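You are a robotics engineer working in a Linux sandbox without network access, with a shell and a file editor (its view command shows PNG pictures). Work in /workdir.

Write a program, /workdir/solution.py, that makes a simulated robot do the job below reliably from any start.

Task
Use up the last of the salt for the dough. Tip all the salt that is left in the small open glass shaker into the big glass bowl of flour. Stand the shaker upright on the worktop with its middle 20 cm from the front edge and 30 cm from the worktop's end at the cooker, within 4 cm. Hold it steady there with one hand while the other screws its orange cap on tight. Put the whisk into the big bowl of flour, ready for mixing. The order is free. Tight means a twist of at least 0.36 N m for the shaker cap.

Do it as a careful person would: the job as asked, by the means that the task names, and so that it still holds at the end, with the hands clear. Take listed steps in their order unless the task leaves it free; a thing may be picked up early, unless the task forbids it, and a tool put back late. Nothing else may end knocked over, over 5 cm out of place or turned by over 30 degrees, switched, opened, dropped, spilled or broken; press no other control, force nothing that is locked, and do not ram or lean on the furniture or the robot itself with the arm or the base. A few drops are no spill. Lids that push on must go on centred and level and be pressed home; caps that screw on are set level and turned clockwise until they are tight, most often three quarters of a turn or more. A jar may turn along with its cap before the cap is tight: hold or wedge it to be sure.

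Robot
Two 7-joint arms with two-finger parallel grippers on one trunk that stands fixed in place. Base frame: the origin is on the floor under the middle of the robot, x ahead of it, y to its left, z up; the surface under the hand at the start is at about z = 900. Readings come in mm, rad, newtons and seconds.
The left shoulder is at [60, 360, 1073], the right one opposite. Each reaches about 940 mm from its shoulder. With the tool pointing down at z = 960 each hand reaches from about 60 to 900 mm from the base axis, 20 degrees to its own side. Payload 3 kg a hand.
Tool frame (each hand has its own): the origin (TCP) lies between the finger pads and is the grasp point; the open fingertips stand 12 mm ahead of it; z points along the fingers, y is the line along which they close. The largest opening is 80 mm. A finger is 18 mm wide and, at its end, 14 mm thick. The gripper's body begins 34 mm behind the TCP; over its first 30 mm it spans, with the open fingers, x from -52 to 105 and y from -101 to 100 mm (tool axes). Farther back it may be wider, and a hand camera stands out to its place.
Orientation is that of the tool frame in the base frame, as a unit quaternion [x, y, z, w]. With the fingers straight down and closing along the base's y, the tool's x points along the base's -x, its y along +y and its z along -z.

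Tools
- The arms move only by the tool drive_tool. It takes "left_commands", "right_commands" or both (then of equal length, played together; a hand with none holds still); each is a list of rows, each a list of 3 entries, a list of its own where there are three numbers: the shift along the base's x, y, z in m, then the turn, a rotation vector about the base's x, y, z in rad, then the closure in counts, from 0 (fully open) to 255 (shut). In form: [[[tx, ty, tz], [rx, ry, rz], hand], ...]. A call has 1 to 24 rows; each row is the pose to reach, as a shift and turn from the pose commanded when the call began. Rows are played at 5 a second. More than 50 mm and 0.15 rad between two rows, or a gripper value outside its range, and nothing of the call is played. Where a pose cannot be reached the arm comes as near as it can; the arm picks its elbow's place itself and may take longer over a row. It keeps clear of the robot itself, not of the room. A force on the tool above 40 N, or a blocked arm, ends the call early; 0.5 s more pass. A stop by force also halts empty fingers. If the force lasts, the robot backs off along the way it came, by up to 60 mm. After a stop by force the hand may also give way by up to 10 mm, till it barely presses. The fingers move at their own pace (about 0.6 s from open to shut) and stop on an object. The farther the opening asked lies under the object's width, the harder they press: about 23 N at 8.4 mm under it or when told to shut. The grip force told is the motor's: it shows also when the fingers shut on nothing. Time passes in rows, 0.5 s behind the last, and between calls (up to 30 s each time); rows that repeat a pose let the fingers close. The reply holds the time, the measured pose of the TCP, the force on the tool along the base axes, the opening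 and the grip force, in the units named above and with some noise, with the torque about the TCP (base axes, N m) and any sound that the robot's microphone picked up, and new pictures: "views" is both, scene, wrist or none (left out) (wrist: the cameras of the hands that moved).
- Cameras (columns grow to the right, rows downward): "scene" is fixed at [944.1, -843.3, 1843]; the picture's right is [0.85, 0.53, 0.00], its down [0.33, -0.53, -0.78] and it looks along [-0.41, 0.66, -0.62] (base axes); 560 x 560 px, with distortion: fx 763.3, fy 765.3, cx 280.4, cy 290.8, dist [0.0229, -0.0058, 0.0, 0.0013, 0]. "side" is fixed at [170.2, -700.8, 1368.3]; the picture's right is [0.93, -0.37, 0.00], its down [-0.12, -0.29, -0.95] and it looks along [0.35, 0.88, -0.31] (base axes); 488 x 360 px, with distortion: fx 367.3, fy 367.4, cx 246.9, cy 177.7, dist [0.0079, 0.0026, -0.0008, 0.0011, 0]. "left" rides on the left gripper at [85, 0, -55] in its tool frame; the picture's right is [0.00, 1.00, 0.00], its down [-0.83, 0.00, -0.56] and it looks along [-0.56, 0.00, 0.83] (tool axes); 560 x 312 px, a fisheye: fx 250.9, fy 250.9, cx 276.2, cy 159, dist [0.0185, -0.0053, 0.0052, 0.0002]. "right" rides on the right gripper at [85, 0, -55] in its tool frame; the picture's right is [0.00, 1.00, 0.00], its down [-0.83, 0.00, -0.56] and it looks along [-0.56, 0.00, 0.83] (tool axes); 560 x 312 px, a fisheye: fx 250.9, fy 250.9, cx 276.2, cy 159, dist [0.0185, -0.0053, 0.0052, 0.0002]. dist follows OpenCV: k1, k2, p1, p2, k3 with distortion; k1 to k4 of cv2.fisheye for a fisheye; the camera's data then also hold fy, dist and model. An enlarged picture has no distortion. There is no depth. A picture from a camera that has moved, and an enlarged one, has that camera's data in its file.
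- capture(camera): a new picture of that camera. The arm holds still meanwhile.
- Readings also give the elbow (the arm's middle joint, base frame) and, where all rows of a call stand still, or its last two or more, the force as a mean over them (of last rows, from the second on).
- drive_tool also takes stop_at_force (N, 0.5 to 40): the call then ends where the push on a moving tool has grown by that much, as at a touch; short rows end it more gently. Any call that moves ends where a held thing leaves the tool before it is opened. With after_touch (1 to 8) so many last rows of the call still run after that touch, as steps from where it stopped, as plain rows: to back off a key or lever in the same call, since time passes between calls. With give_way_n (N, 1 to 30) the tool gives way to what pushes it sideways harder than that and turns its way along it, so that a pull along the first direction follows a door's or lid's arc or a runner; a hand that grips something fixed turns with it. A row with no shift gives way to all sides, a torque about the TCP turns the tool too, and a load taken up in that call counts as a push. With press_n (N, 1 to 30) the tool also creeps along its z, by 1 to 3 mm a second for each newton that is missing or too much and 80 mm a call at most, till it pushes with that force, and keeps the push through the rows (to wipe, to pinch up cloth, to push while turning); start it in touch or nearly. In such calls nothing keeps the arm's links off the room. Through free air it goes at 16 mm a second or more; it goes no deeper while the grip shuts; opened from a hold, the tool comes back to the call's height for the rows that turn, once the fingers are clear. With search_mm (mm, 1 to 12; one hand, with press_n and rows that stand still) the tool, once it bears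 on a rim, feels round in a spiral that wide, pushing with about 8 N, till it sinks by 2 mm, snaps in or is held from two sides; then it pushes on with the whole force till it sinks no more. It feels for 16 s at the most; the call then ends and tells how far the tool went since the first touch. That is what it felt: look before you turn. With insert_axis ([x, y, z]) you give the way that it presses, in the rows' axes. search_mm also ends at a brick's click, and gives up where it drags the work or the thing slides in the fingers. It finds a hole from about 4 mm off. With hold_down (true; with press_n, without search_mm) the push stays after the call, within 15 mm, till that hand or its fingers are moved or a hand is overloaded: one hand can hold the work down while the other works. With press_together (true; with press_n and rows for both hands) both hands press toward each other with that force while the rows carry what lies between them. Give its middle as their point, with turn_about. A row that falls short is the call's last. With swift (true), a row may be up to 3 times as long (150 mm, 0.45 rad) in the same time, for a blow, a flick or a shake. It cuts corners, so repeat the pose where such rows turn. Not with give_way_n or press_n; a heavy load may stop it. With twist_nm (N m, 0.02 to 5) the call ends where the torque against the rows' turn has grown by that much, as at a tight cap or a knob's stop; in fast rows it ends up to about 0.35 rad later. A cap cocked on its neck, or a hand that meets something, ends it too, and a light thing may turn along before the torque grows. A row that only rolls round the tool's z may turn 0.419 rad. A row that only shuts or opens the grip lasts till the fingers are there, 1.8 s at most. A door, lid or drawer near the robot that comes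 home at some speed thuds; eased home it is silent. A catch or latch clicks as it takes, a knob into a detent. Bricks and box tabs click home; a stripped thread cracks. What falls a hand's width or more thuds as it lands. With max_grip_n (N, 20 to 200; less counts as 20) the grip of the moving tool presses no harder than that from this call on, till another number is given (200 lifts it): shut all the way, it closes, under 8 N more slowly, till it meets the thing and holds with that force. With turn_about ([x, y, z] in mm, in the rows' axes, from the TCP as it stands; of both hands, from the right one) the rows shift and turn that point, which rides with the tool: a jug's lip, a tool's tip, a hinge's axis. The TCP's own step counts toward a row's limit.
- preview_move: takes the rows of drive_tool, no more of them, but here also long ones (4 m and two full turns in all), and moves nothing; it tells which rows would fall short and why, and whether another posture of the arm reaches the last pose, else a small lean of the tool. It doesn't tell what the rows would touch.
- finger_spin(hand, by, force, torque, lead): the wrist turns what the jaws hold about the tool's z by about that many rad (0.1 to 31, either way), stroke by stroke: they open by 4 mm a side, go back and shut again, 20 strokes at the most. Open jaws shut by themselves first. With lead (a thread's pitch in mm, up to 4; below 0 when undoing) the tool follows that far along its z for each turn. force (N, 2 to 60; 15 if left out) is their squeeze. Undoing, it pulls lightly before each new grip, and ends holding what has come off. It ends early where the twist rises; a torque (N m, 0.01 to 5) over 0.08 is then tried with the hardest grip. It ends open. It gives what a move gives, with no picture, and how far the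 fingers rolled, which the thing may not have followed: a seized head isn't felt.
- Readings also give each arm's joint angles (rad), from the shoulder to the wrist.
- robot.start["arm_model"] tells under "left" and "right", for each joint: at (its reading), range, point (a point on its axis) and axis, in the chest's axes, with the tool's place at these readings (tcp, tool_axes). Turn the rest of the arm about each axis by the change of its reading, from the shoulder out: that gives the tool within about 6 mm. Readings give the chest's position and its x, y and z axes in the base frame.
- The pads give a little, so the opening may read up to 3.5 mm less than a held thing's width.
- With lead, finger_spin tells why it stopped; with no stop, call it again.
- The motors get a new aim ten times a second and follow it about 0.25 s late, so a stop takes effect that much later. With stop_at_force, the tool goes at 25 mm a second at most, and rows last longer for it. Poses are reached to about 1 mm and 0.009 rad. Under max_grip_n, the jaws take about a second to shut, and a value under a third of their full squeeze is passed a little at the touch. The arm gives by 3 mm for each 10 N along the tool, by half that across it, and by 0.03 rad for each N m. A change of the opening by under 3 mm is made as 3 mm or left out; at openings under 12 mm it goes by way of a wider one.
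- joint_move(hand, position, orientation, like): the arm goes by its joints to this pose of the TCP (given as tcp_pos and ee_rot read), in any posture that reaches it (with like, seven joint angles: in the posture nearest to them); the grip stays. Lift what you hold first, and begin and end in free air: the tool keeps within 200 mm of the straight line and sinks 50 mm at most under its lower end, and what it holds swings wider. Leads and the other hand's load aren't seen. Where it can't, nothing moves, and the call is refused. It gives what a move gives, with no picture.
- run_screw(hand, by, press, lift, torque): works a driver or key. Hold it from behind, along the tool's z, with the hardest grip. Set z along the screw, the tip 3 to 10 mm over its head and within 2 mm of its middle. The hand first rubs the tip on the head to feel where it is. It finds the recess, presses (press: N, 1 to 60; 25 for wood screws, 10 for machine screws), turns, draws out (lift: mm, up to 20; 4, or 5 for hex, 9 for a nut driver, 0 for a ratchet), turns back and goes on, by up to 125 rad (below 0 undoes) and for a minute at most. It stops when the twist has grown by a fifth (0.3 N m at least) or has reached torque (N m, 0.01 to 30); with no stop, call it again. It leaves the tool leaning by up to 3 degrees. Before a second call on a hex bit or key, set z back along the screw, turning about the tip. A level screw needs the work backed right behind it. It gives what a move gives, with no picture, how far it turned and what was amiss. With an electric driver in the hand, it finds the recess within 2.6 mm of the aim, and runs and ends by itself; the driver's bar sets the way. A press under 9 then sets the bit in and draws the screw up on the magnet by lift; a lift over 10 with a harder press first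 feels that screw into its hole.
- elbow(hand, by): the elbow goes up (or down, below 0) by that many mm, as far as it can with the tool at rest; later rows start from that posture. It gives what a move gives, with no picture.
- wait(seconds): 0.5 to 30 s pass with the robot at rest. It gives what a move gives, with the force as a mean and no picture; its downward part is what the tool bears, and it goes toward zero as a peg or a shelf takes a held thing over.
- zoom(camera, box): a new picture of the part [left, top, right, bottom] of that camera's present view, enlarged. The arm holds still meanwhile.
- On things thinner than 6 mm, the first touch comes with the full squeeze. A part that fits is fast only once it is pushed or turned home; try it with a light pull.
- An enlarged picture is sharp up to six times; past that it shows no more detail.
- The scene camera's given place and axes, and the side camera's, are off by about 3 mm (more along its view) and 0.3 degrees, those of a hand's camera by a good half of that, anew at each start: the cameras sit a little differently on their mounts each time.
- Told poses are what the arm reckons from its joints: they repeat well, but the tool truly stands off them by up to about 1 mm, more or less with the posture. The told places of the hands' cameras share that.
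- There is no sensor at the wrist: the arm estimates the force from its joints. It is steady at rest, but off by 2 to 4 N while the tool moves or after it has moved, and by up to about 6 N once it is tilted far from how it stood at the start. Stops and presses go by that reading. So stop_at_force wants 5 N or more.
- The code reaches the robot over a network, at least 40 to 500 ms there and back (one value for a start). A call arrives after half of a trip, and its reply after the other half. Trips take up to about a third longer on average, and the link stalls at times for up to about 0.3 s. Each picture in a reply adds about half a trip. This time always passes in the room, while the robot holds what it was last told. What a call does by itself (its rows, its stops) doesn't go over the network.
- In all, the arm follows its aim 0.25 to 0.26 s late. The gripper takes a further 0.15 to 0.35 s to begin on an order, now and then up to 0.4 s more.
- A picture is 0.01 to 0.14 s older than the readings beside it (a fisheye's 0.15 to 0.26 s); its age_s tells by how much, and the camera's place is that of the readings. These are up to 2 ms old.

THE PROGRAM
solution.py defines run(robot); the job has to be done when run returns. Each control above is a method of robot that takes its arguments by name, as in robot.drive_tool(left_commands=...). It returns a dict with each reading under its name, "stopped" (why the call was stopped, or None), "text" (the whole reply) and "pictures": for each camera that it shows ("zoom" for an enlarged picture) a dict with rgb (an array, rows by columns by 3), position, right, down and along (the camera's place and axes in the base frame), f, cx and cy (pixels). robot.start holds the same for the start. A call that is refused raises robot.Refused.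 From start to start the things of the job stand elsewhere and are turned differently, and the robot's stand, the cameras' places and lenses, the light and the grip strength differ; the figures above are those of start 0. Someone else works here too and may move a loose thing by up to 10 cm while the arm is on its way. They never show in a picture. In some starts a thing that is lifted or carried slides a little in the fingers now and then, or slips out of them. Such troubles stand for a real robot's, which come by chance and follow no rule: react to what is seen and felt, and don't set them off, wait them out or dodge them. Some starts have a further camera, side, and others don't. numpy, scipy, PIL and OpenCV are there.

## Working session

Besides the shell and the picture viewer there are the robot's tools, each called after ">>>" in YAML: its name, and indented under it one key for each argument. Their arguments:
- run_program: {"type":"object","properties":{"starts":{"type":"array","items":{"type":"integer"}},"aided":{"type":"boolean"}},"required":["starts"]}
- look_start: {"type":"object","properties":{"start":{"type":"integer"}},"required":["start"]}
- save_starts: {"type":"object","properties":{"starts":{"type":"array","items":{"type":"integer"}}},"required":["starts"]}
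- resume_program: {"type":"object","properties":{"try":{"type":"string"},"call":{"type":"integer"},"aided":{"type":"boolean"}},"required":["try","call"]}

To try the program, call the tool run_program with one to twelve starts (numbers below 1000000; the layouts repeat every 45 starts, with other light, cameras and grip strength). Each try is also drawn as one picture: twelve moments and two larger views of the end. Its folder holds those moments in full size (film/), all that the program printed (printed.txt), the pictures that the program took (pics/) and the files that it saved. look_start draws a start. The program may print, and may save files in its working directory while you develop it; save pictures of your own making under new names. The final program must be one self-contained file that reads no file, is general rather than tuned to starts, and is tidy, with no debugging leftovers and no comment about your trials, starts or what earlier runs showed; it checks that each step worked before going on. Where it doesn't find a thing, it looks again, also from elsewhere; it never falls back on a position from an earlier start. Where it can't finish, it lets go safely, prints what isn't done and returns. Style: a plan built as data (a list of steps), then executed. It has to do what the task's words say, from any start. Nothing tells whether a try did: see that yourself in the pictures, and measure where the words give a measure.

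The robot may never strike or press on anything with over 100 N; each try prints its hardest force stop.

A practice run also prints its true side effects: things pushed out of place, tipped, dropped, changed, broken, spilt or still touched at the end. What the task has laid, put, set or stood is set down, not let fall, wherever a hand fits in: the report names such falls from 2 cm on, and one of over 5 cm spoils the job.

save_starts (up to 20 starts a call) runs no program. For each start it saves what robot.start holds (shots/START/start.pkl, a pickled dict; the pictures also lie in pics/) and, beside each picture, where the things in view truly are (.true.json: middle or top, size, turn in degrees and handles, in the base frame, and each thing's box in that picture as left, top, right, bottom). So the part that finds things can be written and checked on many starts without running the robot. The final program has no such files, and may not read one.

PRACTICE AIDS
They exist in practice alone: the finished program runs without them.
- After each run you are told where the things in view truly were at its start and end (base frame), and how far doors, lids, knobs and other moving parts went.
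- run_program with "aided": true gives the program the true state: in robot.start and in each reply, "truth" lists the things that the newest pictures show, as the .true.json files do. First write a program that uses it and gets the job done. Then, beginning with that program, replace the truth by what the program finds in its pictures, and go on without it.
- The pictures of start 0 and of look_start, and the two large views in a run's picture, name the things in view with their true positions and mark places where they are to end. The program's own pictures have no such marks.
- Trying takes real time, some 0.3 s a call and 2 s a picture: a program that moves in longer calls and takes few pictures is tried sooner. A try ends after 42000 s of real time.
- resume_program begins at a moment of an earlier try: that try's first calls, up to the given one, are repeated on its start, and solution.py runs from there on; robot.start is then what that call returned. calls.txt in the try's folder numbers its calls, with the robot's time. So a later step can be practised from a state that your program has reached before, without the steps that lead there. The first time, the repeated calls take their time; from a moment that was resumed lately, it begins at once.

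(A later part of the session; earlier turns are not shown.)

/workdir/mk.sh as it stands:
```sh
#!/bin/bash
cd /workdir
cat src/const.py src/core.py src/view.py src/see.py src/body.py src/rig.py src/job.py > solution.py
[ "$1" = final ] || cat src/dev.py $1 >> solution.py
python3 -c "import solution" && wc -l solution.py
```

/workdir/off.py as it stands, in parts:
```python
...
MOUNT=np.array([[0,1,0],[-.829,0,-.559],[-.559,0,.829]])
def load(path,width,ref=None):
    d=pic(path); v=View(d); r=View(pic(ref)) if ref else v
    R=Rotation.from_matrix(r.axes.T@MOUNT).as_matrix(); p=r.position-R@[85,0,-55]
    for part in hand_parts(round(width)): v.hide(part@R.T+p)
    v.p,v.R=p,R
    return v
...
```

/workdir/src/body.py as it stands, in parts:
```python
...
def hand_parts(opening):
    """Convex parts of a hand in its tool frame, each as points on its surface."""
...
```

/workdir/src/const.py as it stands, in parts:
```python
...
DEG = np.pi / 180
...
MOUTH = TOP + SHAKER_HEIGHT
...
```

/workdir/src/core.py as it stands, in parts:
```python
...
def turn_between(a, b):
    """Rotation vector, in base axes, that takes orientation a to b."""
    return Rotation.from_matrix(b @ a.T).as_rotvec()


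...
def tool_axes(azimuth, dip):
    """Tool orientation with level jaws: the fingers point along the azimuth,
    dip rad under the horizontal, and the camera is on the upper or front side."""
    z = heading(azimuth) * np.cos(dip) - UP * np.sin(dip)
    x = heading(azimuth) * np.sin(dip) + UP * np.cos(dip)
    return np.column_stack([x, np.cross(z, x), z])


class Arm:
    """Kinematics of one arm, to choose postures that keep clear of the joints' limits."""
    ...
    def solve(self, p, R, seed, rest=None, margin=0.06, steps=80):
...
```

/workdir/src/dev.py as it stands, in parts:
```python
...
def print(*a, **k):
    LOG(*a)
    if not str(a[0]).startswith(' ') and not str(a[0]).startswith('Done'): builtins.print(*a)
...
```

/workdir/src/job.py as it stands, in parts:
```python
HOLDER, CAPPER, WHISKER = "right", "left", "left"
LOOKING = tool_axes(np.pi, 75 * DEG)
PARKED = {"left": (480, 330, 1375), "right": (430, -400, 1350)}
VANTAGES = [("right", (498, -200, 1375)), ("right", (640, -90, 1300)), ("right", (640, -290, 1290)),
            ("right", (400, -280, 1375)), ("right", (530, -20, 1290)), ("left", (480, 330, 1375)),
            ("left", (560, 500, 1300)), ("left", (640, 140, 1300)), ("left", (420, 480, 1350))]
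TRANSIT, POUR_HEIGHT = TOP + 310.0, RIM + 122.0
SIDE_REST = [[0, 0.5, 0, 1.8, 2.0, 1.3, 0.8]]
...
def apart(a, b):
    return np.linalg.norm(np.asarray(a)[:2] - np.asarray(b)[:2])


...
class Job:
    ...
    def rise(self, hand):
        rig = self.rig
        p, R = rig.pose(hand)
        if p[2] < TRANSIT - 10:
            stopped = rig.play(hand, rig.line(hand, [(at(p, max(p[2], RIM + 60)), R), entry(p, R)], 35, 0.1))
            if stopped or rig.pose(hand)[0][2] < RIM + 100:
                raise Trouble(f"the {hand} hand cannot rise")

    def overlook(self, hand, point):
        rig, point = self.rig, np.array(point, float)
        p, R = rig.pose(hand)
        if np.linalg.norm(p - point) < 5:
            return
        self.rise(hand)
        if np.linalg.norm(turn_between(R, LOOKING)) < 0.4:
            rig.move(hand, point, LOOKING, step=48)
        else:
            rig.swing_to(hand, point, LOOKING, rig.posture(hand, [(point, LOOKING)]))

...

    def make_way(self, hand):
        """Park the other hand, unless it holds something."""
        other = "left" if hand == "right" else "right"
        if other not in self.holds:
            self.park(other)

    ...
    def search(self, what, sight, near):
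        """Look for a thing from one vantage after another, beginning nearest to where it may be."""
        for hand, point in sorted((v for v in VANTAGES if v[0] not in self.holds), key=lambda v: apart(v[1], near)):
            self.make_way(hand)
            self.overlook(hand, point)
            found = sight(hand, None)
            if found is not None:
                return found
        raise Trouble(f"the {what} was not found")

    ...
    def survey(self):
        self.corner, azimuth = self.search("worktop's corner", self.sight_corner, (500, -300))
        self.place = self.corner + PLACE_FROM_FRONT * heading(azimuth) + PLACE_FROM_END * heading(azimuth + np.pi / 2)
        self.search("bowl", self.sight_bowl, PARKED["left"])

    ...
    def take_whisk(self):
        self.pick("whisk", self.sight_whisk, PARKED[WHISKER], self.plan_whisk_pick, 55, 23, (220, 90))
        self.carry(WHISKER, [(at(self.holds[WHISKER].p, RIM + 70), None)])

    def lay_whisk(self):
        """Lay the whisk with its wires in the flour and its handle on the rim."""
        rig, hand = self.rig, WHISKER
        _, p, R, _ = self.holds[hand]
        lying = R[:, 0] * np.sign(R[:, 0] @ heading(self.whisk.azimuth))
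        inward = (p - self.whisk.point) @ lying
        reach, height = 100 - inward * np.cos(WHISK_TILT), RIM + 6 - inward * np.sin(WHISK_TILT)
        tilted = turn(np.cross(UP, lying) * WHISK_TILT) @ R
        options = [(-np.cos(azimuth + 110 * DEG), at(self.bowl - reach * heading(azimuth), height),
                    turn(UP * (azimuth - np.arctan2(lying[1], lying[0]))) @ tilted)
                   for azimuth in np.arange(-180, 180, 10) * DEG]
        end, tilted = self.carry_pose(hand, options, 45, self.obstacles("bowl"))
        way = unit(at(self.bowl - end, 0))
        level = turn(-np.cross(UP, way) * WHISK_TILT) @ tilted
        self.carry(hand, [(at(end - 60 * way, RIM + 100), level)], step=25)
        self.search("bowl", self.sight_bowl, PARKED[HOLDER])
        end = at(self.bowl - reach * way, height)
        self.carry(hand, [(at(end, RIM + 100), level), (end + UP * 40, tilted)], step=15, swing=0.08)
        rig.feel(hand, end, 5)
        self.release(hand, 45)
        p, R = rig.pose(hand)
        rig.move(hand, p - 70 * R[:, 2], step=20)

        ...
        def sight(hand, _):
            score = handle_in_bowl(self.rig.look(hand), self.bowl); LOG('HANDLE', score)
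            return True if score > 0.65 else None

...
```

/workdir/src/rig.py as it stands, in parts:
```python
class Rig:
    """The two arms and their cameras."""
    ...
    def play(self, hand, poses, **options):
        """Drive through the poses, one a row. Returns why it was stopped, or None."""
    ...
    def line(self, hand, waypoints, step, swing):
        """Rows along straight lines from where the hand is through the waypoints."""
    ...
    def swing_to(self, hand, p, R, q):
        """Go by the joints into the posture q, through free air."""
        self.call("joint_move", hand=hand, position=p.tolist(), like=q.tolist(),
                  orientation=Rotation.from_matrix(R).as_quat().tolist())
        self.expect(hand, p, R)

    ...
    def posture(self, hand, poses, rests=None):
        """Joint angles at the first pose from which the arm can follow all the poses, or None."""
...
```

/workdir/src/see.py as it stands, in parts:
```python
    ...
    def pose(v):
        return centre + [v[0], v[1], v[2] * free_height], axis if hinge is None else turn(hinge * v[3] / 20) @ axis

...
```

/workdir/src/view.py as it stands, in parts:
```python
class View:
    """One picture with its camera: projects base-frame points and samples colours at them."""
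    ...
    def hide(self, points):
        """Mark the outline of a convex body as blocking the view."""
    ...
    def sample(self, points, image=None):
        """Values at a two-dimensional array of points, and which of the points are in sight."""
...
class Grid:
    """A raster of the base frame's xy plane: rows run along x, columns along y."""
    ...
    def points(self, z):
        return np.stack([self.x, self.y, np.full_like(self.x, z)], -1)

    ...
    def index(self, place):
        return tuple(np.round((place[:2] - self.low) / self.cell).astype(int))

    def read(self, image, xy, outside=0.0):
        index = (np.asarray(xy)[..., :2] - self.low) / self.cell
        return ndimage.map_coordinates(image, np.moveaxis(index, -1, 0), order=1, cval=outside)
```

>>> run_program:
  starts: [9,10,16,17,18,19,20,21,22,23]
  aided: true

```text
start 9: the program ran to its end; ended at 93 s after 50 calls; force stops 0; side effects: none; picture: runs/020_start9/film.png
truly, at the start (base frame, mm): salt shaker middle [725.0, -208.0, 949.0], turned 65.0 degrees; glass mixing bowl middle [496.0, 32.0, 959.0], turned -76.0 degrees; worktop front top [525.0, 250.0, 900.0], turned -90.0 degrees; whisk middle [577.0, 391.0, 922.0], turned 72.0 degrees; shaker cap middle [480.0, -200.0, 911.0], turned -90.0 degrees
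truly, at the end (base frame, mm): salt shaker middle [725.0, -208.0, 949.0], turned 65.0 degrees; glass mixing bowl middle [496.0, 32.0, 959.0], turned -76.0 degrees; worktop front top [525.0, 250.0, 900.0], turned -90.0 degrees; whisk middle [500.0, 54.0, 990.0], turned -101.0 degrees
truly, parts that move: kitchen scale tare button slides from 0 (shut) to 2 (open) mm: -0 at the start, -0 to -0 on the way, -0 at the end; right baking cupboard door turns from 0 (shut) to 108 (open) degrees: 0 at the start, 0 to 0 on the way, 0 at the end; top baking unit drawer slides from 0 (shut) to 475 (open) mm: 0 at the start, 0 to 0 on the way, 0 at the end
While trying to tip the salt into the bowl: the right hand did not reach its pose.
While trying to tip the salt into the bowl: the right hand did not reach its pose.
While trying to tip the salt into the bowl: the right hand did not reach its pose.
While trying to tip the salt into the bowl: the right hand did not reach its pose.
While trying to tip the salt into the bowl: the right hand did not reach its pose.
NOT done: tip the salt into the bowl.
NOT done: stand the shaker in its place and screw its cap on.

start 10: the program ran to its end; ended at 117 s after 52 calls; force stops 0; side effects: none; picture: runs/020_start10/film.png
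truly, at the start (base frame, mm): salt shaker middle [746.0, -226.0, 949.0], turned 32.0 degrees; glass mixing bowl middle [590.0, 20.0, 959.0], turned -90.0 degrees; worktop front top [525.0, 250.0, 900.0], turned -90.0 degrees; whisk middle [575.0, 321.0, 922.0], turned 83.0 degrees; shaker cap middle [480.0, -200.0, 911.0], turned -90.0 degrees
truly, at the end (base frame, mm): salt shaker middle [746.0, -226.0, 949.0], turned 32.0 degrees; glass mixing bowl middle [590.0, 20.0, 959.0], turned -90.0 degrees; worktop front top [525.0, 250.0, 900.0], turned -90.0 degrees; whisk middle [593.0, 43.0, 991.0], turned -110.0 degrees
truly, parts that move: kitchen scale tare button slides from 0 (shut) to 2 (open) mm: -0 at the start, -0 to -0 on the way, -0 at the end; right baking cupboard door turns from 0 (shut) to 108 (open) degrees: 0 at the start, 0 to 0 on the way, 0 at the end; top baking unit drawer slides from 0 (shut) to 475 (open) mm: 0 at the start, 0 to 0 on the way, 0 at the end
While trying to tip the salt into the bowl: the right hand did not reach its pose.
While trying to tip the salt into the bowl: the right hand did not reach its pose.
While trying to tip the salt into the bowl: the right hand did not reach its pose.
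While trying to tip the salt into the bowl: the right hand did not reach its pose.
While trying to tip the salt into the bowl: the right hand did not reach its pose.
NOT done: tip the salt into the bowl.
NOT done: stand the shaker in its place and screw its cap on.

start 16: the program ran to its end; ended at 101 s after 50 calls; force stops 0; side effects: none; picture: runs/020_start16/film.png
truly, at the start (base frame, mm): salt shaker middle [851.0, -74.0, 949.0], turned -133.0 degrees; glass mixing bowl middle [505.0, 98.0, 959.0], turned 89.0 degrees; worktop front top [525.0, 300.0, 900.0], turned -90.0 degrees; whisk middle [544.0, 439.0, 922.0], turned 27.0 degrees; shaker cap middle [480.0, -150.0, 911.0], turned -90.0 degrees
truly, at the end (base frame, mm): salt shaker middle [851.0, -74.0, 949.0], turned -133.0 degrees; glass mixing bowl middle [505.0, 98.0, 959.0], turned 89.0 degrees; worktop front top [525.0, 300.0, 900.0], turned -90.0 degrees; whisk middle [512.0, 119.0, 990.0], turned -108.0 degrees
truly, parts that move: kitchen scale tare button slides from 0 (shut) to 2 (open) mm: -0 at the start, -0 to -0 on the way, -0 at the end; right baking cupboard door turns from 0 (shut) to 108 (open) degrees: 0 at the start, 0 to 0 on the way, 0 at the end; top baking unit drawer slides from 0 (shut) to 475 (open) mm: 0 at the start, 0 to 0 on the way, 0 at the end
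While trying to tip the salt into the bowl: the right hand did not reach its pose.
While trying to tip the salt into the bowl: the right hand did not reach its pose.
While trying to tip the salt into the bowl: the right hand did not reach its pose.
While trying to tip the salt into the bowl: the right hand did not reach its pose.
While trying to tip the salt into the bowl: the right hand did not reach its pose.
NOT done: tip the salt into the bowl.
NOT done: stand the shaker in its place and screw its cap on.

start 17: the program ran to its end; ended at 91 s after 49 calls; force stops 0; side effects: none; picture: runs/020_start17/film.png
truly, at the start (base frame, mm): salt shaker middle [762.0, 42.0, 949.0], turned -75.0 degrees; glass mixing bowl middle [540.0, 120.0, 959.0], turned -90.0 degrees; worktop front top [475.0, 350.0, 900.0], turned -90.0 degrees; whisk middle [490.0, 404.0, 922.0], turned -95.0 degrees; kitchen scale tare button middle [652.0, 196.0, 919.0], slid to -0.0 (shut 0.0, open 2.0); kitchen scale middle [735.0, 255.0, 909.0], turned -87.0 degrees
truly, at the end (base frame, mm): salt shaker middle [762.0, 42.0, 949.0], turned -75.0 degrees; glass mixing bowl middle [540.0, 120.0, 959.0], turned -90.0 degrees; worktop front top [475.0, 350.0, 900.0], turned -90.0 degrees; whisk middle [544.0, 143.0, 990.0], turned -110.0 degrees
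truly, parts that move: kitchen scale tare button slides from 0 (shut) to 2 (open) mm: -0 at the start, -0 to -0 on the way, -0 at the end; right baking cupboard door turns from 0 (shut) to 108 (open) degrees: 0 at the start, 0 to 0 on the way, 0 at the end; top baking unit drawer slides from 0 (shut) to 475 (open) mm: 0 at the start, 0 to 0 on the way, 0 at the end
While trying to tip the salt into the bowl: the right hand did not reach its pose.
While trying to tip the salt into the bowl: the right hand did not reach its pose.
While trying to tip the salt into the bowl: the right hand did not reach its pose.
While trying to tip the salt into the bowl: the right hand did not reach its pose.
While trying to tip the salt into the bowl: the right hand did not reach its pose.
NOT done: tip the salt into the bowl.
NOT done: stand the shaker in its place and screw its cap on.

start 18: the program ran to its end; ended at 86 s after 50 calls; force stops 0; side effects: none; picture: runs/020_start18/film.png
truly, at the start (base frame, mm): salt shaker middle [826.0, -29.0, 949.0], turned -56.0 degrees; glass mixing bowl middle [590.0, 70.0, 959.0], turned -90.0 degrees; worktop front top [525.0, 300.0, 900.0], turned -90.0 degrees; whisk middle [515.0, 459.0, 922.0], turned 35.0 degrees; shaker cap middle [480.0, -150.0, 911.0], turned -90.0 degrees
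truly, at the end (base frame, mm): salt shaker middle [826.0, -29.0, 949.0], turned -56.0 degrees; glass mixing bowl middle [590.0, 70.0, 959.0], turned -90.0 degrees; worktop front top [525.0, 300.0, 900.0], turned -90.0 degrees; whisk middle [596.0, 92.0, 990.0], turned -110.0 degrees
truly, parts that move: kitchen scale tare button slides from 0 (shut) to 2 (open) mm: -0 at the start, -0 to -0 on the way, -0 at the end; right baking cupboard door turns from 0 (shut) to 108 (open) degrees: 0 at the start, 0 to 0 on the way, 0 at the end; top baking unit drawer slides from 0 (shut) to 475 (open) mm: 0 at the start, 0 to 0 on the way, 0 at the end
While trying to tip the salt into the bowl: the right hand did not reach its pose.
While trying to tip the salt into the bowl: the right hand did not reach its pose.
While trying to tip the salt into the bowl: the right hand did not reach its pose.
While trying to tip the salt into the bowl: the right hand did not reach its pose.
While trying to tip the salt into the bowl: the right hand did not reach its pose.
NOT done: tip the salt into the bowl.
NOT done: stand the shaker in its place and screw its cap on.

start 19: the program ran to its end; ended at 91 s after 50 calls; force stops 0; side effects: none; picture: runs/020_start19/film.png
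truly, at the start (base frame, mm): salt shaker middle [790.0, -110.0, 949.0], turned -39.0 degrees; glass mixing bowl middle [495.0, 100.0, 959.0], turned -11.0 degrees; worktop front top [525.0, 350.0, 900.0], turned -90.0 degrees; whisk middle [535.0, 530.0, 922.0], turned 43.0 degrees; shaker cap middle [480.0, -100.0, 911.0], turned -90.0 degrees
truly, at the end (base frame, mm): salt shaker middle [790.0, -110.0, 949.0], turned -39.0 degrees; glass mixing bowl middle [495.0, 100.0, 959.0], turned -11.0 degrees; worktop front top [525.0, 350.0, 900.0], turned -90.0 degrees; whisk middle [501.0, 122.0, 991.0], turned -111.0 degrees
truly, parts that move: kitchen scale tare button slides from 0 (shut) to 2 (open) mm: -0 at the start, -0 to -0 on the way, -0 at the end; right baking cupboard door turns from 0 (shut) to 108 (open) degrees: 0 at the start, 0 to 0 on the way, 0 at the end; top baking unit drawer slides from 0 (shut) to 475 (open) mm: 0 at the start, 0 to 0 on the way, 0 at the end
While trying to tip the salt into the bowl: the right hand did not reach its pose.
While trying to tip the salt into the bowl: the right hand did not reach its pose.
While trying to tip the salt into the bowl: the right hand did not reach its pose.
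While trying to tip the salt into the bowl: the right hand did not reach its pose.
While trying to tip the salt into the bowl: the right hand did not reach its pose.
NOT done: tip the salt into the bowl.
NOT done: stand the shaker in its place and screw its cap on.

start 20: the program ran to its end; ended at 90 s after 50 calls; force stops 0; side effects: none; picture: runs/020_start20/film.png
truly, at the start (base frame, mm): salt shaker middle [829.0, 43.0, 949.0], turned 121.0 degrees; glass mixing bowl middle [590.0, 120.0, 959.0], turned -90.0 degrees; worktop front top [525.0, 350.0, 900.0], turned -90.0 degrees; whisk middle [501.0, 462.0, 922.0], turned 37.0 degrees
truly, at the end (base frame, mm): salt shaker middle [829.0, 43.0, 949.0], turned 121.0 degrees; glass mixing bowl middle [590.0, 120.0, 959.0], turned -90.0 degrees; worktop front top [525.0, 350.0, 900.0], turned -90.0 degrees; whisk middle [593.0, 143.0, 990.0], turned -110.0 degrees
truly, parts that move: kitchen scale tare button slides from 0 (shut) to 2 (open) mm: -0 at the start, -0 to -0 on the way, -0 at the end; right baking cupboard door turns from 0 (shut) to 108 (open) degrees: 0 at the start, 0 to 0 on the way, 0 at the end; top baking unit drawer slides from 0 (shut) to 475 (open) mm: 0 at the start, 0 to 0 on the way, 0 at the end
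While trying to tip the salt into the bowl: the right hand did not reach its pose.
While trying to tip the salt into the bowl: the right hand did not reach its pose.
While trying to tip the salt into the bowl: the right hand did not reach its pose.
While trying to tip the salt into the bowl: the right hand did not reach its pose.
While trying to tip the salt into the bowl: the right hand did not reach its pose.
NOT done: tip the salt into the bowl.
NOT done: stand the shaker in its place and screw its cap on.

start 21: the program ran to its end; ended at 94 s after 50 calls; force stops 0; side effects: none; picture: runs/020_start21/film.png
truly, at the start (base frame, mm): salt shaker middle [787.0, -93.0, 949.0], turned 146.0 degrees; glass mixing bowl middle [507.0, 47.0, 959.0], turned 91.0 degrees; worktop front top [525.0, 300.0, 900.0], turned -90.0 degrees; whisk middle [482.0, 403.0, 922.0], turned 110.0 degrees
truly, at the end (base frame, mm): salt shaker middle [787.0, -93.0, 949.0], turned 146.0 degrees; glass mixing bowl middle [507.0, 47.0, 959.0], turned 91.0 degrees; worktop front top [525.0, 300.0, 900.0], turned -90.0 degrees; whisk middle [494.0, 65.0, 989.0], turned -61.0 degrees
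truly, parts that move: kitchen scale tare button slides from 0 (shut) to 2 (open) mm: -0 at the start, -0 to -0 on the way, -0 at the end; right baking cupboard door turns from 0 (shut) to 108 (open) degrees: 0 at the start, 0 to 0 on the way, 0 at the end; top baking unit drawer slides from 0 (shut) to 475 (open) mm: 0 at the start, 0 to 0 on the way, 0 at the end
While trying to tip the salt into the bowl: the right hand did not reach its pose.
While trying to tip the salt into the bowl: the right hand did not reach its pose.
While trying to tip the salt into the bowl: the right hand did not reach its pose.
While trying to tip the salt into the bowl: the right hand did not reach its pose.
While trying to tip the salt into the bowl: the right hand did not reach its pose.
NOT done: tip the salt into the bowl.
NOT done: stand the shaker in its place and screw its cap on.

start 22: the program ran to its end; ended at 86 s after 49 calls; force stops 0; side effects: none; picture: runs/020_start22/film.png
truly, at the start (base frame, mm): salt shaker middle [707.0, -73.0, 949.0], turned -68.0 degrees; glass mixing bowl middle [590.0, 120.0, 959.0], turned -90.0 degrees; worktop front top [525.0, 350.0, 900.0], turned -90.0 degrees; whisk middle [537.0, 425.0, 922.0], turned -14.0 degrees; kitchen scale tare button middle [702.0, 196.0, 919.0], slid to -0.0 (shut 0.0, open 2.0); shaker cap middle [480.0, -100.0, 911.0], turned -90.0 degrees
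truly, at the end (base frame, mm): salt shaker middle [707.0, -73.0, 949.0], turned -68.0 degrees; glass mixing bowl middle [590.0, 120.0, 959.0], turned -90.0 degrees; worktop front top [525.0, 350.0, 900.0], turned -90.0 degrees; whisk middle [601.0, 140.0, 990.0], turned -108.0 degrees
truly, parts that move: kitchen scale tare button slides from 0 (shut) to 2 (open) mm: -0 at the start, -0 to -0 on the way, -0 at the end; right baking cupboard door turns from 0 (shut) to 108 (open) degrees: 0 at the start, 0 to 0 on the way, 0 at the end; top baking unit drawer slides from 0 (shut) to 475 (open) mm: 0 at the start, 0 to 0 on the way, 0 at the end
While trying to tip the salt into the bowl: the right hand did not reach its pose.
While trying to tip the salt into the bowl: the right hand did not reach its pose.
While trying to tip the salt into the bowl: the right hand did not reach its pose.
While trying to tip the salt into the bowl: the right hand did not reach its pose.
While trying to tip the salt into the bowl: the right hand did not reach its pose.
NOT done: tip the salt into the bowl.
NOT done: stand the shaker in its place and screw its cap on.

start 23: the program ran to its end; ended at 96 s after 50 calls; force stops 0; side effects: none; picture: runs/020_start23/film.png
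truly, at the start (base frame, mm): salt shaker middle [617.0, -65.0, 949.0], turned -163.0 degrees; glass mixing bowl middle [455.0, 120.0, 959.0], turned 175.0 degrees; worktop front top [475.0, 300.0, 900.0], turned -90.0 degrees; whisk middle [463.0, 400.0, 922.0], turned 134.0 degrees
truly, at the end (base frame, mm): salt shaker middle [617.0, -65.0, 949.0], turned -163.0 degrees; glass mixing bowl middle [455.0, 120.0, 959.0], turned 175.0 degrees; worktop front top [475.0, 300.0, 900.0], turned -90.0 degrees; whisk middle [433.0, 134.0, 992.0], turned -40.0 degrees
truly, parts that move: kitchen scale tare button slides from 0 (shut) to 2 (open) mm: -0 at the start, -0 to -0 on the way, -0 at the end
While trying to tip the salt into the bowl: the right hand did not reach its pose.
While trying to tip the salt into the bowl: the right hand did not reach its pose.
While trying to tip the salt into the bowl: the right hand did not reach its pose.
While trying to tip the salt into the bowl: the right hand did not reach its pose.
While trying to tip the salt into the bowl: the right hand did not reach its pose.
NOT done: tip the salt into the bowl.
NOT done: stand the shaker in its place and screw its cap on.
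```

```bash
cd /workdir && sed -n '/== bring_shaker/,/== bring_shaker/p' runs/020_start9/log.txt | cut -c1-160 | head -8; sed -n '/== lay_whisk/,$p' runs/020_start23/log.txt | cut -c1-140 | grep -E 'carry|bowl|HANDLE'; cat > t14.py <<'E'
exec(open('off.py').read())
exec(open('src/job.py').read())
st=pickle.load(open('shots/9/start.pkl','rb'))
arms={h:Arm(st['arm_model'][h],st['chest position'],st['chest axes']) for h in ('left','right')}
for h,p in VANTAGES+[('right',(600,-90,1280)),('right',(600,-110,1260)),('right',(620,-110,1240)),('left',(600,160,1280))]:
    p=np.array(p,float); o=[]
    for dip in (75,85,90):
        R=tool_axes(np.pi,dip*DEG); q=arms[h].solve(p,R,st[h+'_joint angles']); o.append(None if q is None else q.round(2)[[1,3,5]])
    print(h,p,*o)
print(arms['right'].low,arms['right'].high)
E
python3 t14.py
```

```text
== bring_shaker
  [8] t8.6 drive_tool right n9 [608.3, -136.8, 1307.9] F[0.7, 0.3, 1.1] w80.0 
While trying to tip the salt into the bowl: the right hand did not reach its pose.
  [9] t9.8 drive_tool left n3 [479.8, 330.1, 1375.1] F[-3.2, -1.3, -0.8] w80.0 
  [10] t11.7 drive_tool right n3 [608.7, -136.1, 1306.6] F[-0.9, 1.8, 2.6] w80.0 
  [11] t14.5 drive_tool right n8 [429.6, -400.5, 1350.4] F[0.3, 1.3, 3.1] w80.0 
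== bring_shaker
== bring_shaker
    -> carry [ 373.6  185.8 1024.1] [139.8  62. ] room 999
    -> sight_bowl [454.8 115.8 900. ]
HANDLE 0.91071343
Done: find the worktop's corner and the bowl.
NOT done: tip the salt into the bowl.
Done: put the whisk into the bowl.
right [ 498. -200. 1375.] [0.06 1.15 2.18] [-0.09  1.36  1.96] [-0.16  1.45  1.85]
right [ 640.  -90. 1300.] None [0.64 0.51 2.08] [0.42 0.91 1.83]
right [ 640. -290. 1290.] [0.43 0.85 2.12] [0.21 1.21 1.81] [0.13 1.34 1.67]
right [ 400. -280. 1375.] [-0.32  1.58  2.15] [-0.45  1.71  1.97] [-0.51  1.77  1.87]
right [ 530.  -20. 1290.] [0.35 1.02 2.  ] [0.19 1.26 1.78] [0.12 1.36 1.67]
left [ 480.  330. 1375.] [-0.09  1.33  2.16] [-0.24  1.51  1.95] [-0.3   1.6   1.84]
left [ 560.  500. 1300.] [0.13 1.28 1.99] [-0.02  1.48  1.76] [-0.1   1.58  1.65]
left [ 640.  140. 1300.] None [0.41 0.88 1.93] [0.3  1.07 1.77]
left [ 420.  480. 1350.] [-0.3   1.6   2.08] [-0.44  1.74  1.9 ] [-0.5   1.8   1.81]
right [ 600.  -90. 1280.] [0.5  0.8  2.09] [0.28 1.15 1.8 ] [0.2  1.28 1.67]
right [ 600. -110. 1260.] [0.39 1.03 1.97] [0.21 1.29 1.72] [0.14 1.41 1.6 ]
right [ 620. -110. 1240.] [0.45 0.99 1.95] [0.27 1.27 1.69] [0.19 1.39 1.56]
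left [ 600.  160. 1280.] [0.33 1.04 2.02] [0.16 1.31 1.76] [0.09 1.42 1.63]
[-2.86 -1.73 -2.86  0.1  -2.86 -0.58 -3.65] [2.86 1.73 2.86 3.04 2.86 3.12 2.08]
```

```bash
cd /workdir && cat > t14.py <<'E'
exec(open('off.py').read())
exec(open('src/job.py').read())
st=pickle.load(open('shots/9/start.pkl','rb'))
arms={h:Arm(st['arm_model'][h],st['chest position'],st['chest axes']) for h in ('left','right')}
for h,p,dip in [('right',(498,-200,1375),75),('right',(580,-110,1320),90),('right',(600,-290,1290),90),('left',(580,150,1320),90)]:
    p=np.array(p,float); R=tool_axes(np.pi,dip*DEG); q=arms[h].solve(p,R,st[h+'_joint angles'])
    v=View(st['pictures']['right']); v.position=p+R@[85,0,-55]; v.axes=MOUNT@R.T
    for part in hand_parts(80): v.hide(part@R.T+p)
    g=Grid((400,-400),(1001,301),30); P=g.points(MOUTH)
    ok=np.all([v.sample(P+d)[1] for d in ([20,0,0],[-20,0,0],[0,20,0],[0,-20,0])],0)&(np.hypot(g.x-v.position[0],g.y-v.position[1])<1.2*(v.position[2]-MOUTH))
    print(h,p,q); print('\n'.join('%4d '%g.x[i,0]+''.join('#' if o else '.' for o in ok[i]) for i in range(0,len(ok),2)))
E
python3 t14.py
```

```text
right [ 498. -200. 1375.] [0.18 0.06 0.14 1.15 0.09 2.18 0.36]
 400 ########################
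 460 ########################
 520 ########################
 580 ########################
 640 ########################
 700 ###############..######.
 760 .############......###..
 820 .############...........
 880 ##############..........
 940 .############...........
1000 ........................
right [ 580. -110. 1320.] [ 0.25  0.15  0.22  1.23 -0.03  1.76  0.47]
 400 ........................
 460 #...................####
 520 ########################
 580 ########################
 640 ########################
 700 ########################
 760 ######################..
 820 #####################...
 880 ..################......
 940 .......######...........
1000 ........................
right [ 600. -290. 1290.] [ 0.09 -0.01  0.04  1.52  0.    1.64  0.13]
 400 ........................
 460 ........................
 520 ##....############......
 580 ##################......
 640 #################.......
 700 #################.......
 760 ###############.........
 820 ##############..........
 880 ###########.............
 940 ........................
1000 ........................
left [ 580.  150. 1320.] [ 0.36  0.08  0.02  1.32 -0.    1.74  0.39]
 400 ........................
 460 .....####...............
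 520 ....####################
 580 ....####################
 640 .....###################
 700 .....###################
 760 .......#################
 820 ........################
 880 ...........#############
 940 ................######..
1000 ........................
```

```bash
cd /workdir && python3 - <<'E'
s=open('src/job.py').read()
a=s.index('LOOKING = '); b=s.index('TRANSIT, POUR')
s=s[:a]+'''Vantage = namedtuple("Vantage", "hand point dip")
PARKED = {"left": Vantage("left", (480, 330, 1375), 75), "right": Vantage("right", (430, -400, 1350), 75)}
VANTAGES = [Vantage("right", (498, -200, 1375), 75), Vantage("right", (580, -110, 1320), 90),
            Vantage("right", (600, -290, 1290), 90), Vantage("right", (400, -280, 1375), 75),
            Vantage("right", (480, -20, 1290), 75), PARKED["left"], Vantage("left", (560, 500, 1300), 75),
            Vantage("left", (580, 150, 1320), 90), Vantage("left", (420, 480, 1350), 75)]
'''+s[b:]
a=s.index('    def overlook'); b=s.index('    def make_way')
s=s[:a]+'''    def overlook(self, vantage):
        rig, hand = self.rig, vantage.hand
        point, looking = np.array(vantage.point, float), tool_axes(np.pi, vantage.dip * DEG)
        p, R = rig.pose(hand)
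        if np.linalg.norm(p - point) < 5:
            return
        self.rise(hand)
        if np.linalg.norm(turn_between(R, looking)) < 0.4:
            rig.play(hand, rig.line(hand, [(point, looking)], 48, 0.12))
        if np.linalg.norm(rig.pose(hand)[0] - point) > 30:
            rig.swing_to(hand, point, looking, rig.posture(hand, [(point, looking)]))

    def park(self, hand):
        self.overlook(PARKED[hand])

'''+s[b:]
s=s.replace('''        for hand, point in sorted((v for v in VANTAGES if v[0] not in self.holds), key=lambda v: apart(v[1], near)):
            self.make_way(hand)
            self.overlook(hand, point)
            found = sight(hand, None)
''','''        for vantage in sorted((v for v in VANTAGES if v.hand not in self.holds), key=lambda v: apart(v.point, near)):
            self.make_way(vantage.hand)
            self.overlook(vantage)
            found = sight(vantage.hand, None)
''')
s=s.replace('PARKED["left"])','PARKED["left"].point)').replace('PARKED[WHISKER],','PARKED[WHISKER].point,').replace('PARKED[HOLDER])','PARKED[HOLDER].point)')
open('src/job.py','w').write(s)
E
cat > t14.py <<'E'
exec(open('off.py').read())
exec(open('src/job.py').read())
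st=pickle.load(open('shots/9/start.pkl','rb')); rig=Rig.__new__(Rig)
rig.arms={h:Arm(st['arm_model'][h],st['chest position'],st['chest axes']) for h in ('left','right')}
for v in VANTAGES+[PARKED['right']]: print(v, rig.posture(v.hand,[(np.array(v.point,float),tool_axes(np.pi,v.dip*DEG))]))
E
python3 t14.py; ./mk.sh
```

```text
Vantage(hand='right', point=(498, -200, 1375), dip=75) [ 0.33  0.06 -0.03  1.15  0.1   2.18  0.35]
Vantage(hand='right', point=(580, -110, 1320), dip=90) [ 0.46  0.15 -0.01  1.24  0.    1.76  0.45]
Vantage(hand='right', point=(600, -290, 1290), dip=90) [ 0.13 -0.01 -0.    1.52 -0.    1.64  0.13]
Vantage(hand='right', point=(400, -280, 1375), dip=75) [ 0.2  -0.32 -0.01  1.58  0.06  2.15  0.22]
Vantage(hand='right', point=(480, -20, 1290), dip=75) [ 0.64  0.15 -0.03  1.28  0.16  1.92  0.65]
Vantage(hand='left', point=(480, 330, 1375), dip=75) [ 0.07 -0.09 -0.    1.33  0.02  2.16  0.07]
Vantage(hand='left', point=(560, 500, 1300), dip=75) [-0.25  0.12  0.01  1.28 -0.07  1.99 -0.26]
Vantage(hand='left', point=(580, 150, 1320), dip=90) [ 0.39  0.08 -0.01  1.32  0.    1.74  0.38]
Vantage(hand='left', point=(420, 480, 1350), dip=75) [-0.31 -0.28  0.03  1.61 -0.07  2.06 -0.31]
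Vantage(hand='right', point=(430, -400, 1350), dip=75) [-0.11 -0.29  0.02  1.62 -0.02  2.08 -0.11]
1358 solution.py
```

>>> run_program:
  starts: [9,16]
  aided: true

```text
start 9: the program ran to its end; ended at 298 s after 161 calls; force stops 0; side effects: none; picture: runs/021_start9/film.png
truly, at the start (base frame, mm): salt shaker middle [725.0, -208.0, 949.0], turned 65.0 degrees; glass mixing bowl middle [496.0, 32.0, 959.0], turned -76.0 degrees; worktop front top [525.0, 250.0, 900.0], turned -90.0 degrees; whisk middle [577.0, 391.0, 922.0], turned 72.0 degrees; shaker cap middle [480.0, -200.0, 911.0], turned -90.0 degrees
truly, at the end (base frame, mm): salt shaker middle [605.0, -199.0, 949.0], turned 53.0 degrees; glass mixing bowl middle [496.0, 32.0, 959.0], turned -76.0 degrees; worktop front top [525.0, 250.0, 900.0], turned -90.0 degrees; whisk middle [500.0, 54.0, 991.0], turned -101.0 degrees; shaker cap middle [605.0, -199.0, 991.0], turned 162.0 degrees
truly, parts that move: kitchen scale tare button slides from 0 (shut) to 2 (open) mm: -0 at the start, -0 to -0 on the way, -0 at the end; top baking unit drawer slides from 0 (shut) to 475 (open) mm: 0 at the start, 0 to 0 on the way, 0 at the end; second baking unit drawer slides from 0 (shut) to 475 (open) mm: 0 at the start, 0 to 0 on the way, 0 at the end; cooker front left knob turns from 180 (shut) to 0 (open) degrees: 180 at the start, 180 to 180 on the way, 180 at the end; right baking cupboard door turns from 0 (shut) to 108 (open) degrees: 0 at the start, 0 to 0 on the way, 0 at the end

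start 16: the program ran to its end; ended at 305 s after 149 calls; force stops 0; side effects: none; picture: runs/021_start16/film.png
truly, at the start (base frame, mm): salt shaker middle [851.0, -74.0, 949.0], turned -133.0 degrees; glass mixing bowl middle [505.0, 98.0, 959.0], turned 89.0 degrees; worktop front top [525.0, 300.0, 900.0], turned -90.0 degrees; whisk middle [544.0, 439.0, 922.0], turned 27.0 degrees; shaker cap middle [480.0, -150.0, 911.0], turned -90.0 degrees
truly, at the end (base frame, mm): salt shaker middle [596.0, -152.0, 949.0], turned -129.0 degrees; glass mixing bowl middle [505.0, 98.0, 959.0], turned 89.0 degrees; worktop front top [525.0, 300.0, 900.0], turned -90.0 degrees; whisk middle [512.0, 119.0, 991.0], turned -108.0 degrees
truly, parts that move: kitchen scale tare button slides from 0 (shut) to 2 (open) mm: -0 at the start, -0 to -0 on the way, -0 at the end; top baking unit drawer slides from 0 (shut) to 475 (open) mm: 0 at the start, 0 to 0 on the way, 0 at the end; second baking unit drawer slides from 0 (shut) to 475 (open) mm: 0 at the start, 0 to 0 on the way, 0 at the end; cooker front left knob turns from 180 (shut) to 0 (open) degrees: 180 at the start, 180 to 180 on the way, 180 at the end; right baking cupboard door turns from 0 (shut) to 108 (open) degrees: 0 at the start, 0 to 0 on the way, 0 at the end
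```

```bash
cd /workdir; cp solution.py /workdir/keep_021.py; cat > sm2.sh <<'E'
#!/bin/bash
for d in /workdir/runs/$1_start*; do echo -n "${d##*/}: "; grep -E 'SOUND|GRAIN after|^CAP|HANDLE|press_n|stroke True|sight_.* None|While|NOT' $d/log.txt | sed -E 's/.*press_n.*/SEARCH/; s/stroke True False/tw/; s/CAP \[.*\] //; s/(\.[0-9]{2})[0-9]+/\1/; s/ +-> sight_//; s/While trying to [^:]*:/!!/; s/GRAIN after/gr/' | cut -c1-90 | tr '\n' ';'; echo; done
E
chmod +x sm2.sh; ./sm2.sh 021
```

```text
021_start16: gr 1.19;dz -4.0 tilt 0.0;dz 0.3 tilt 3.4;tw 0.72;HANDLE 0.93;
021_start9: gr 0.85;dz 1.5 tilt -0.0;dz 0.3 tilt 0.7;tw 0.45;tw 0.23;tw 0.71;HANDLE 0.90;
```

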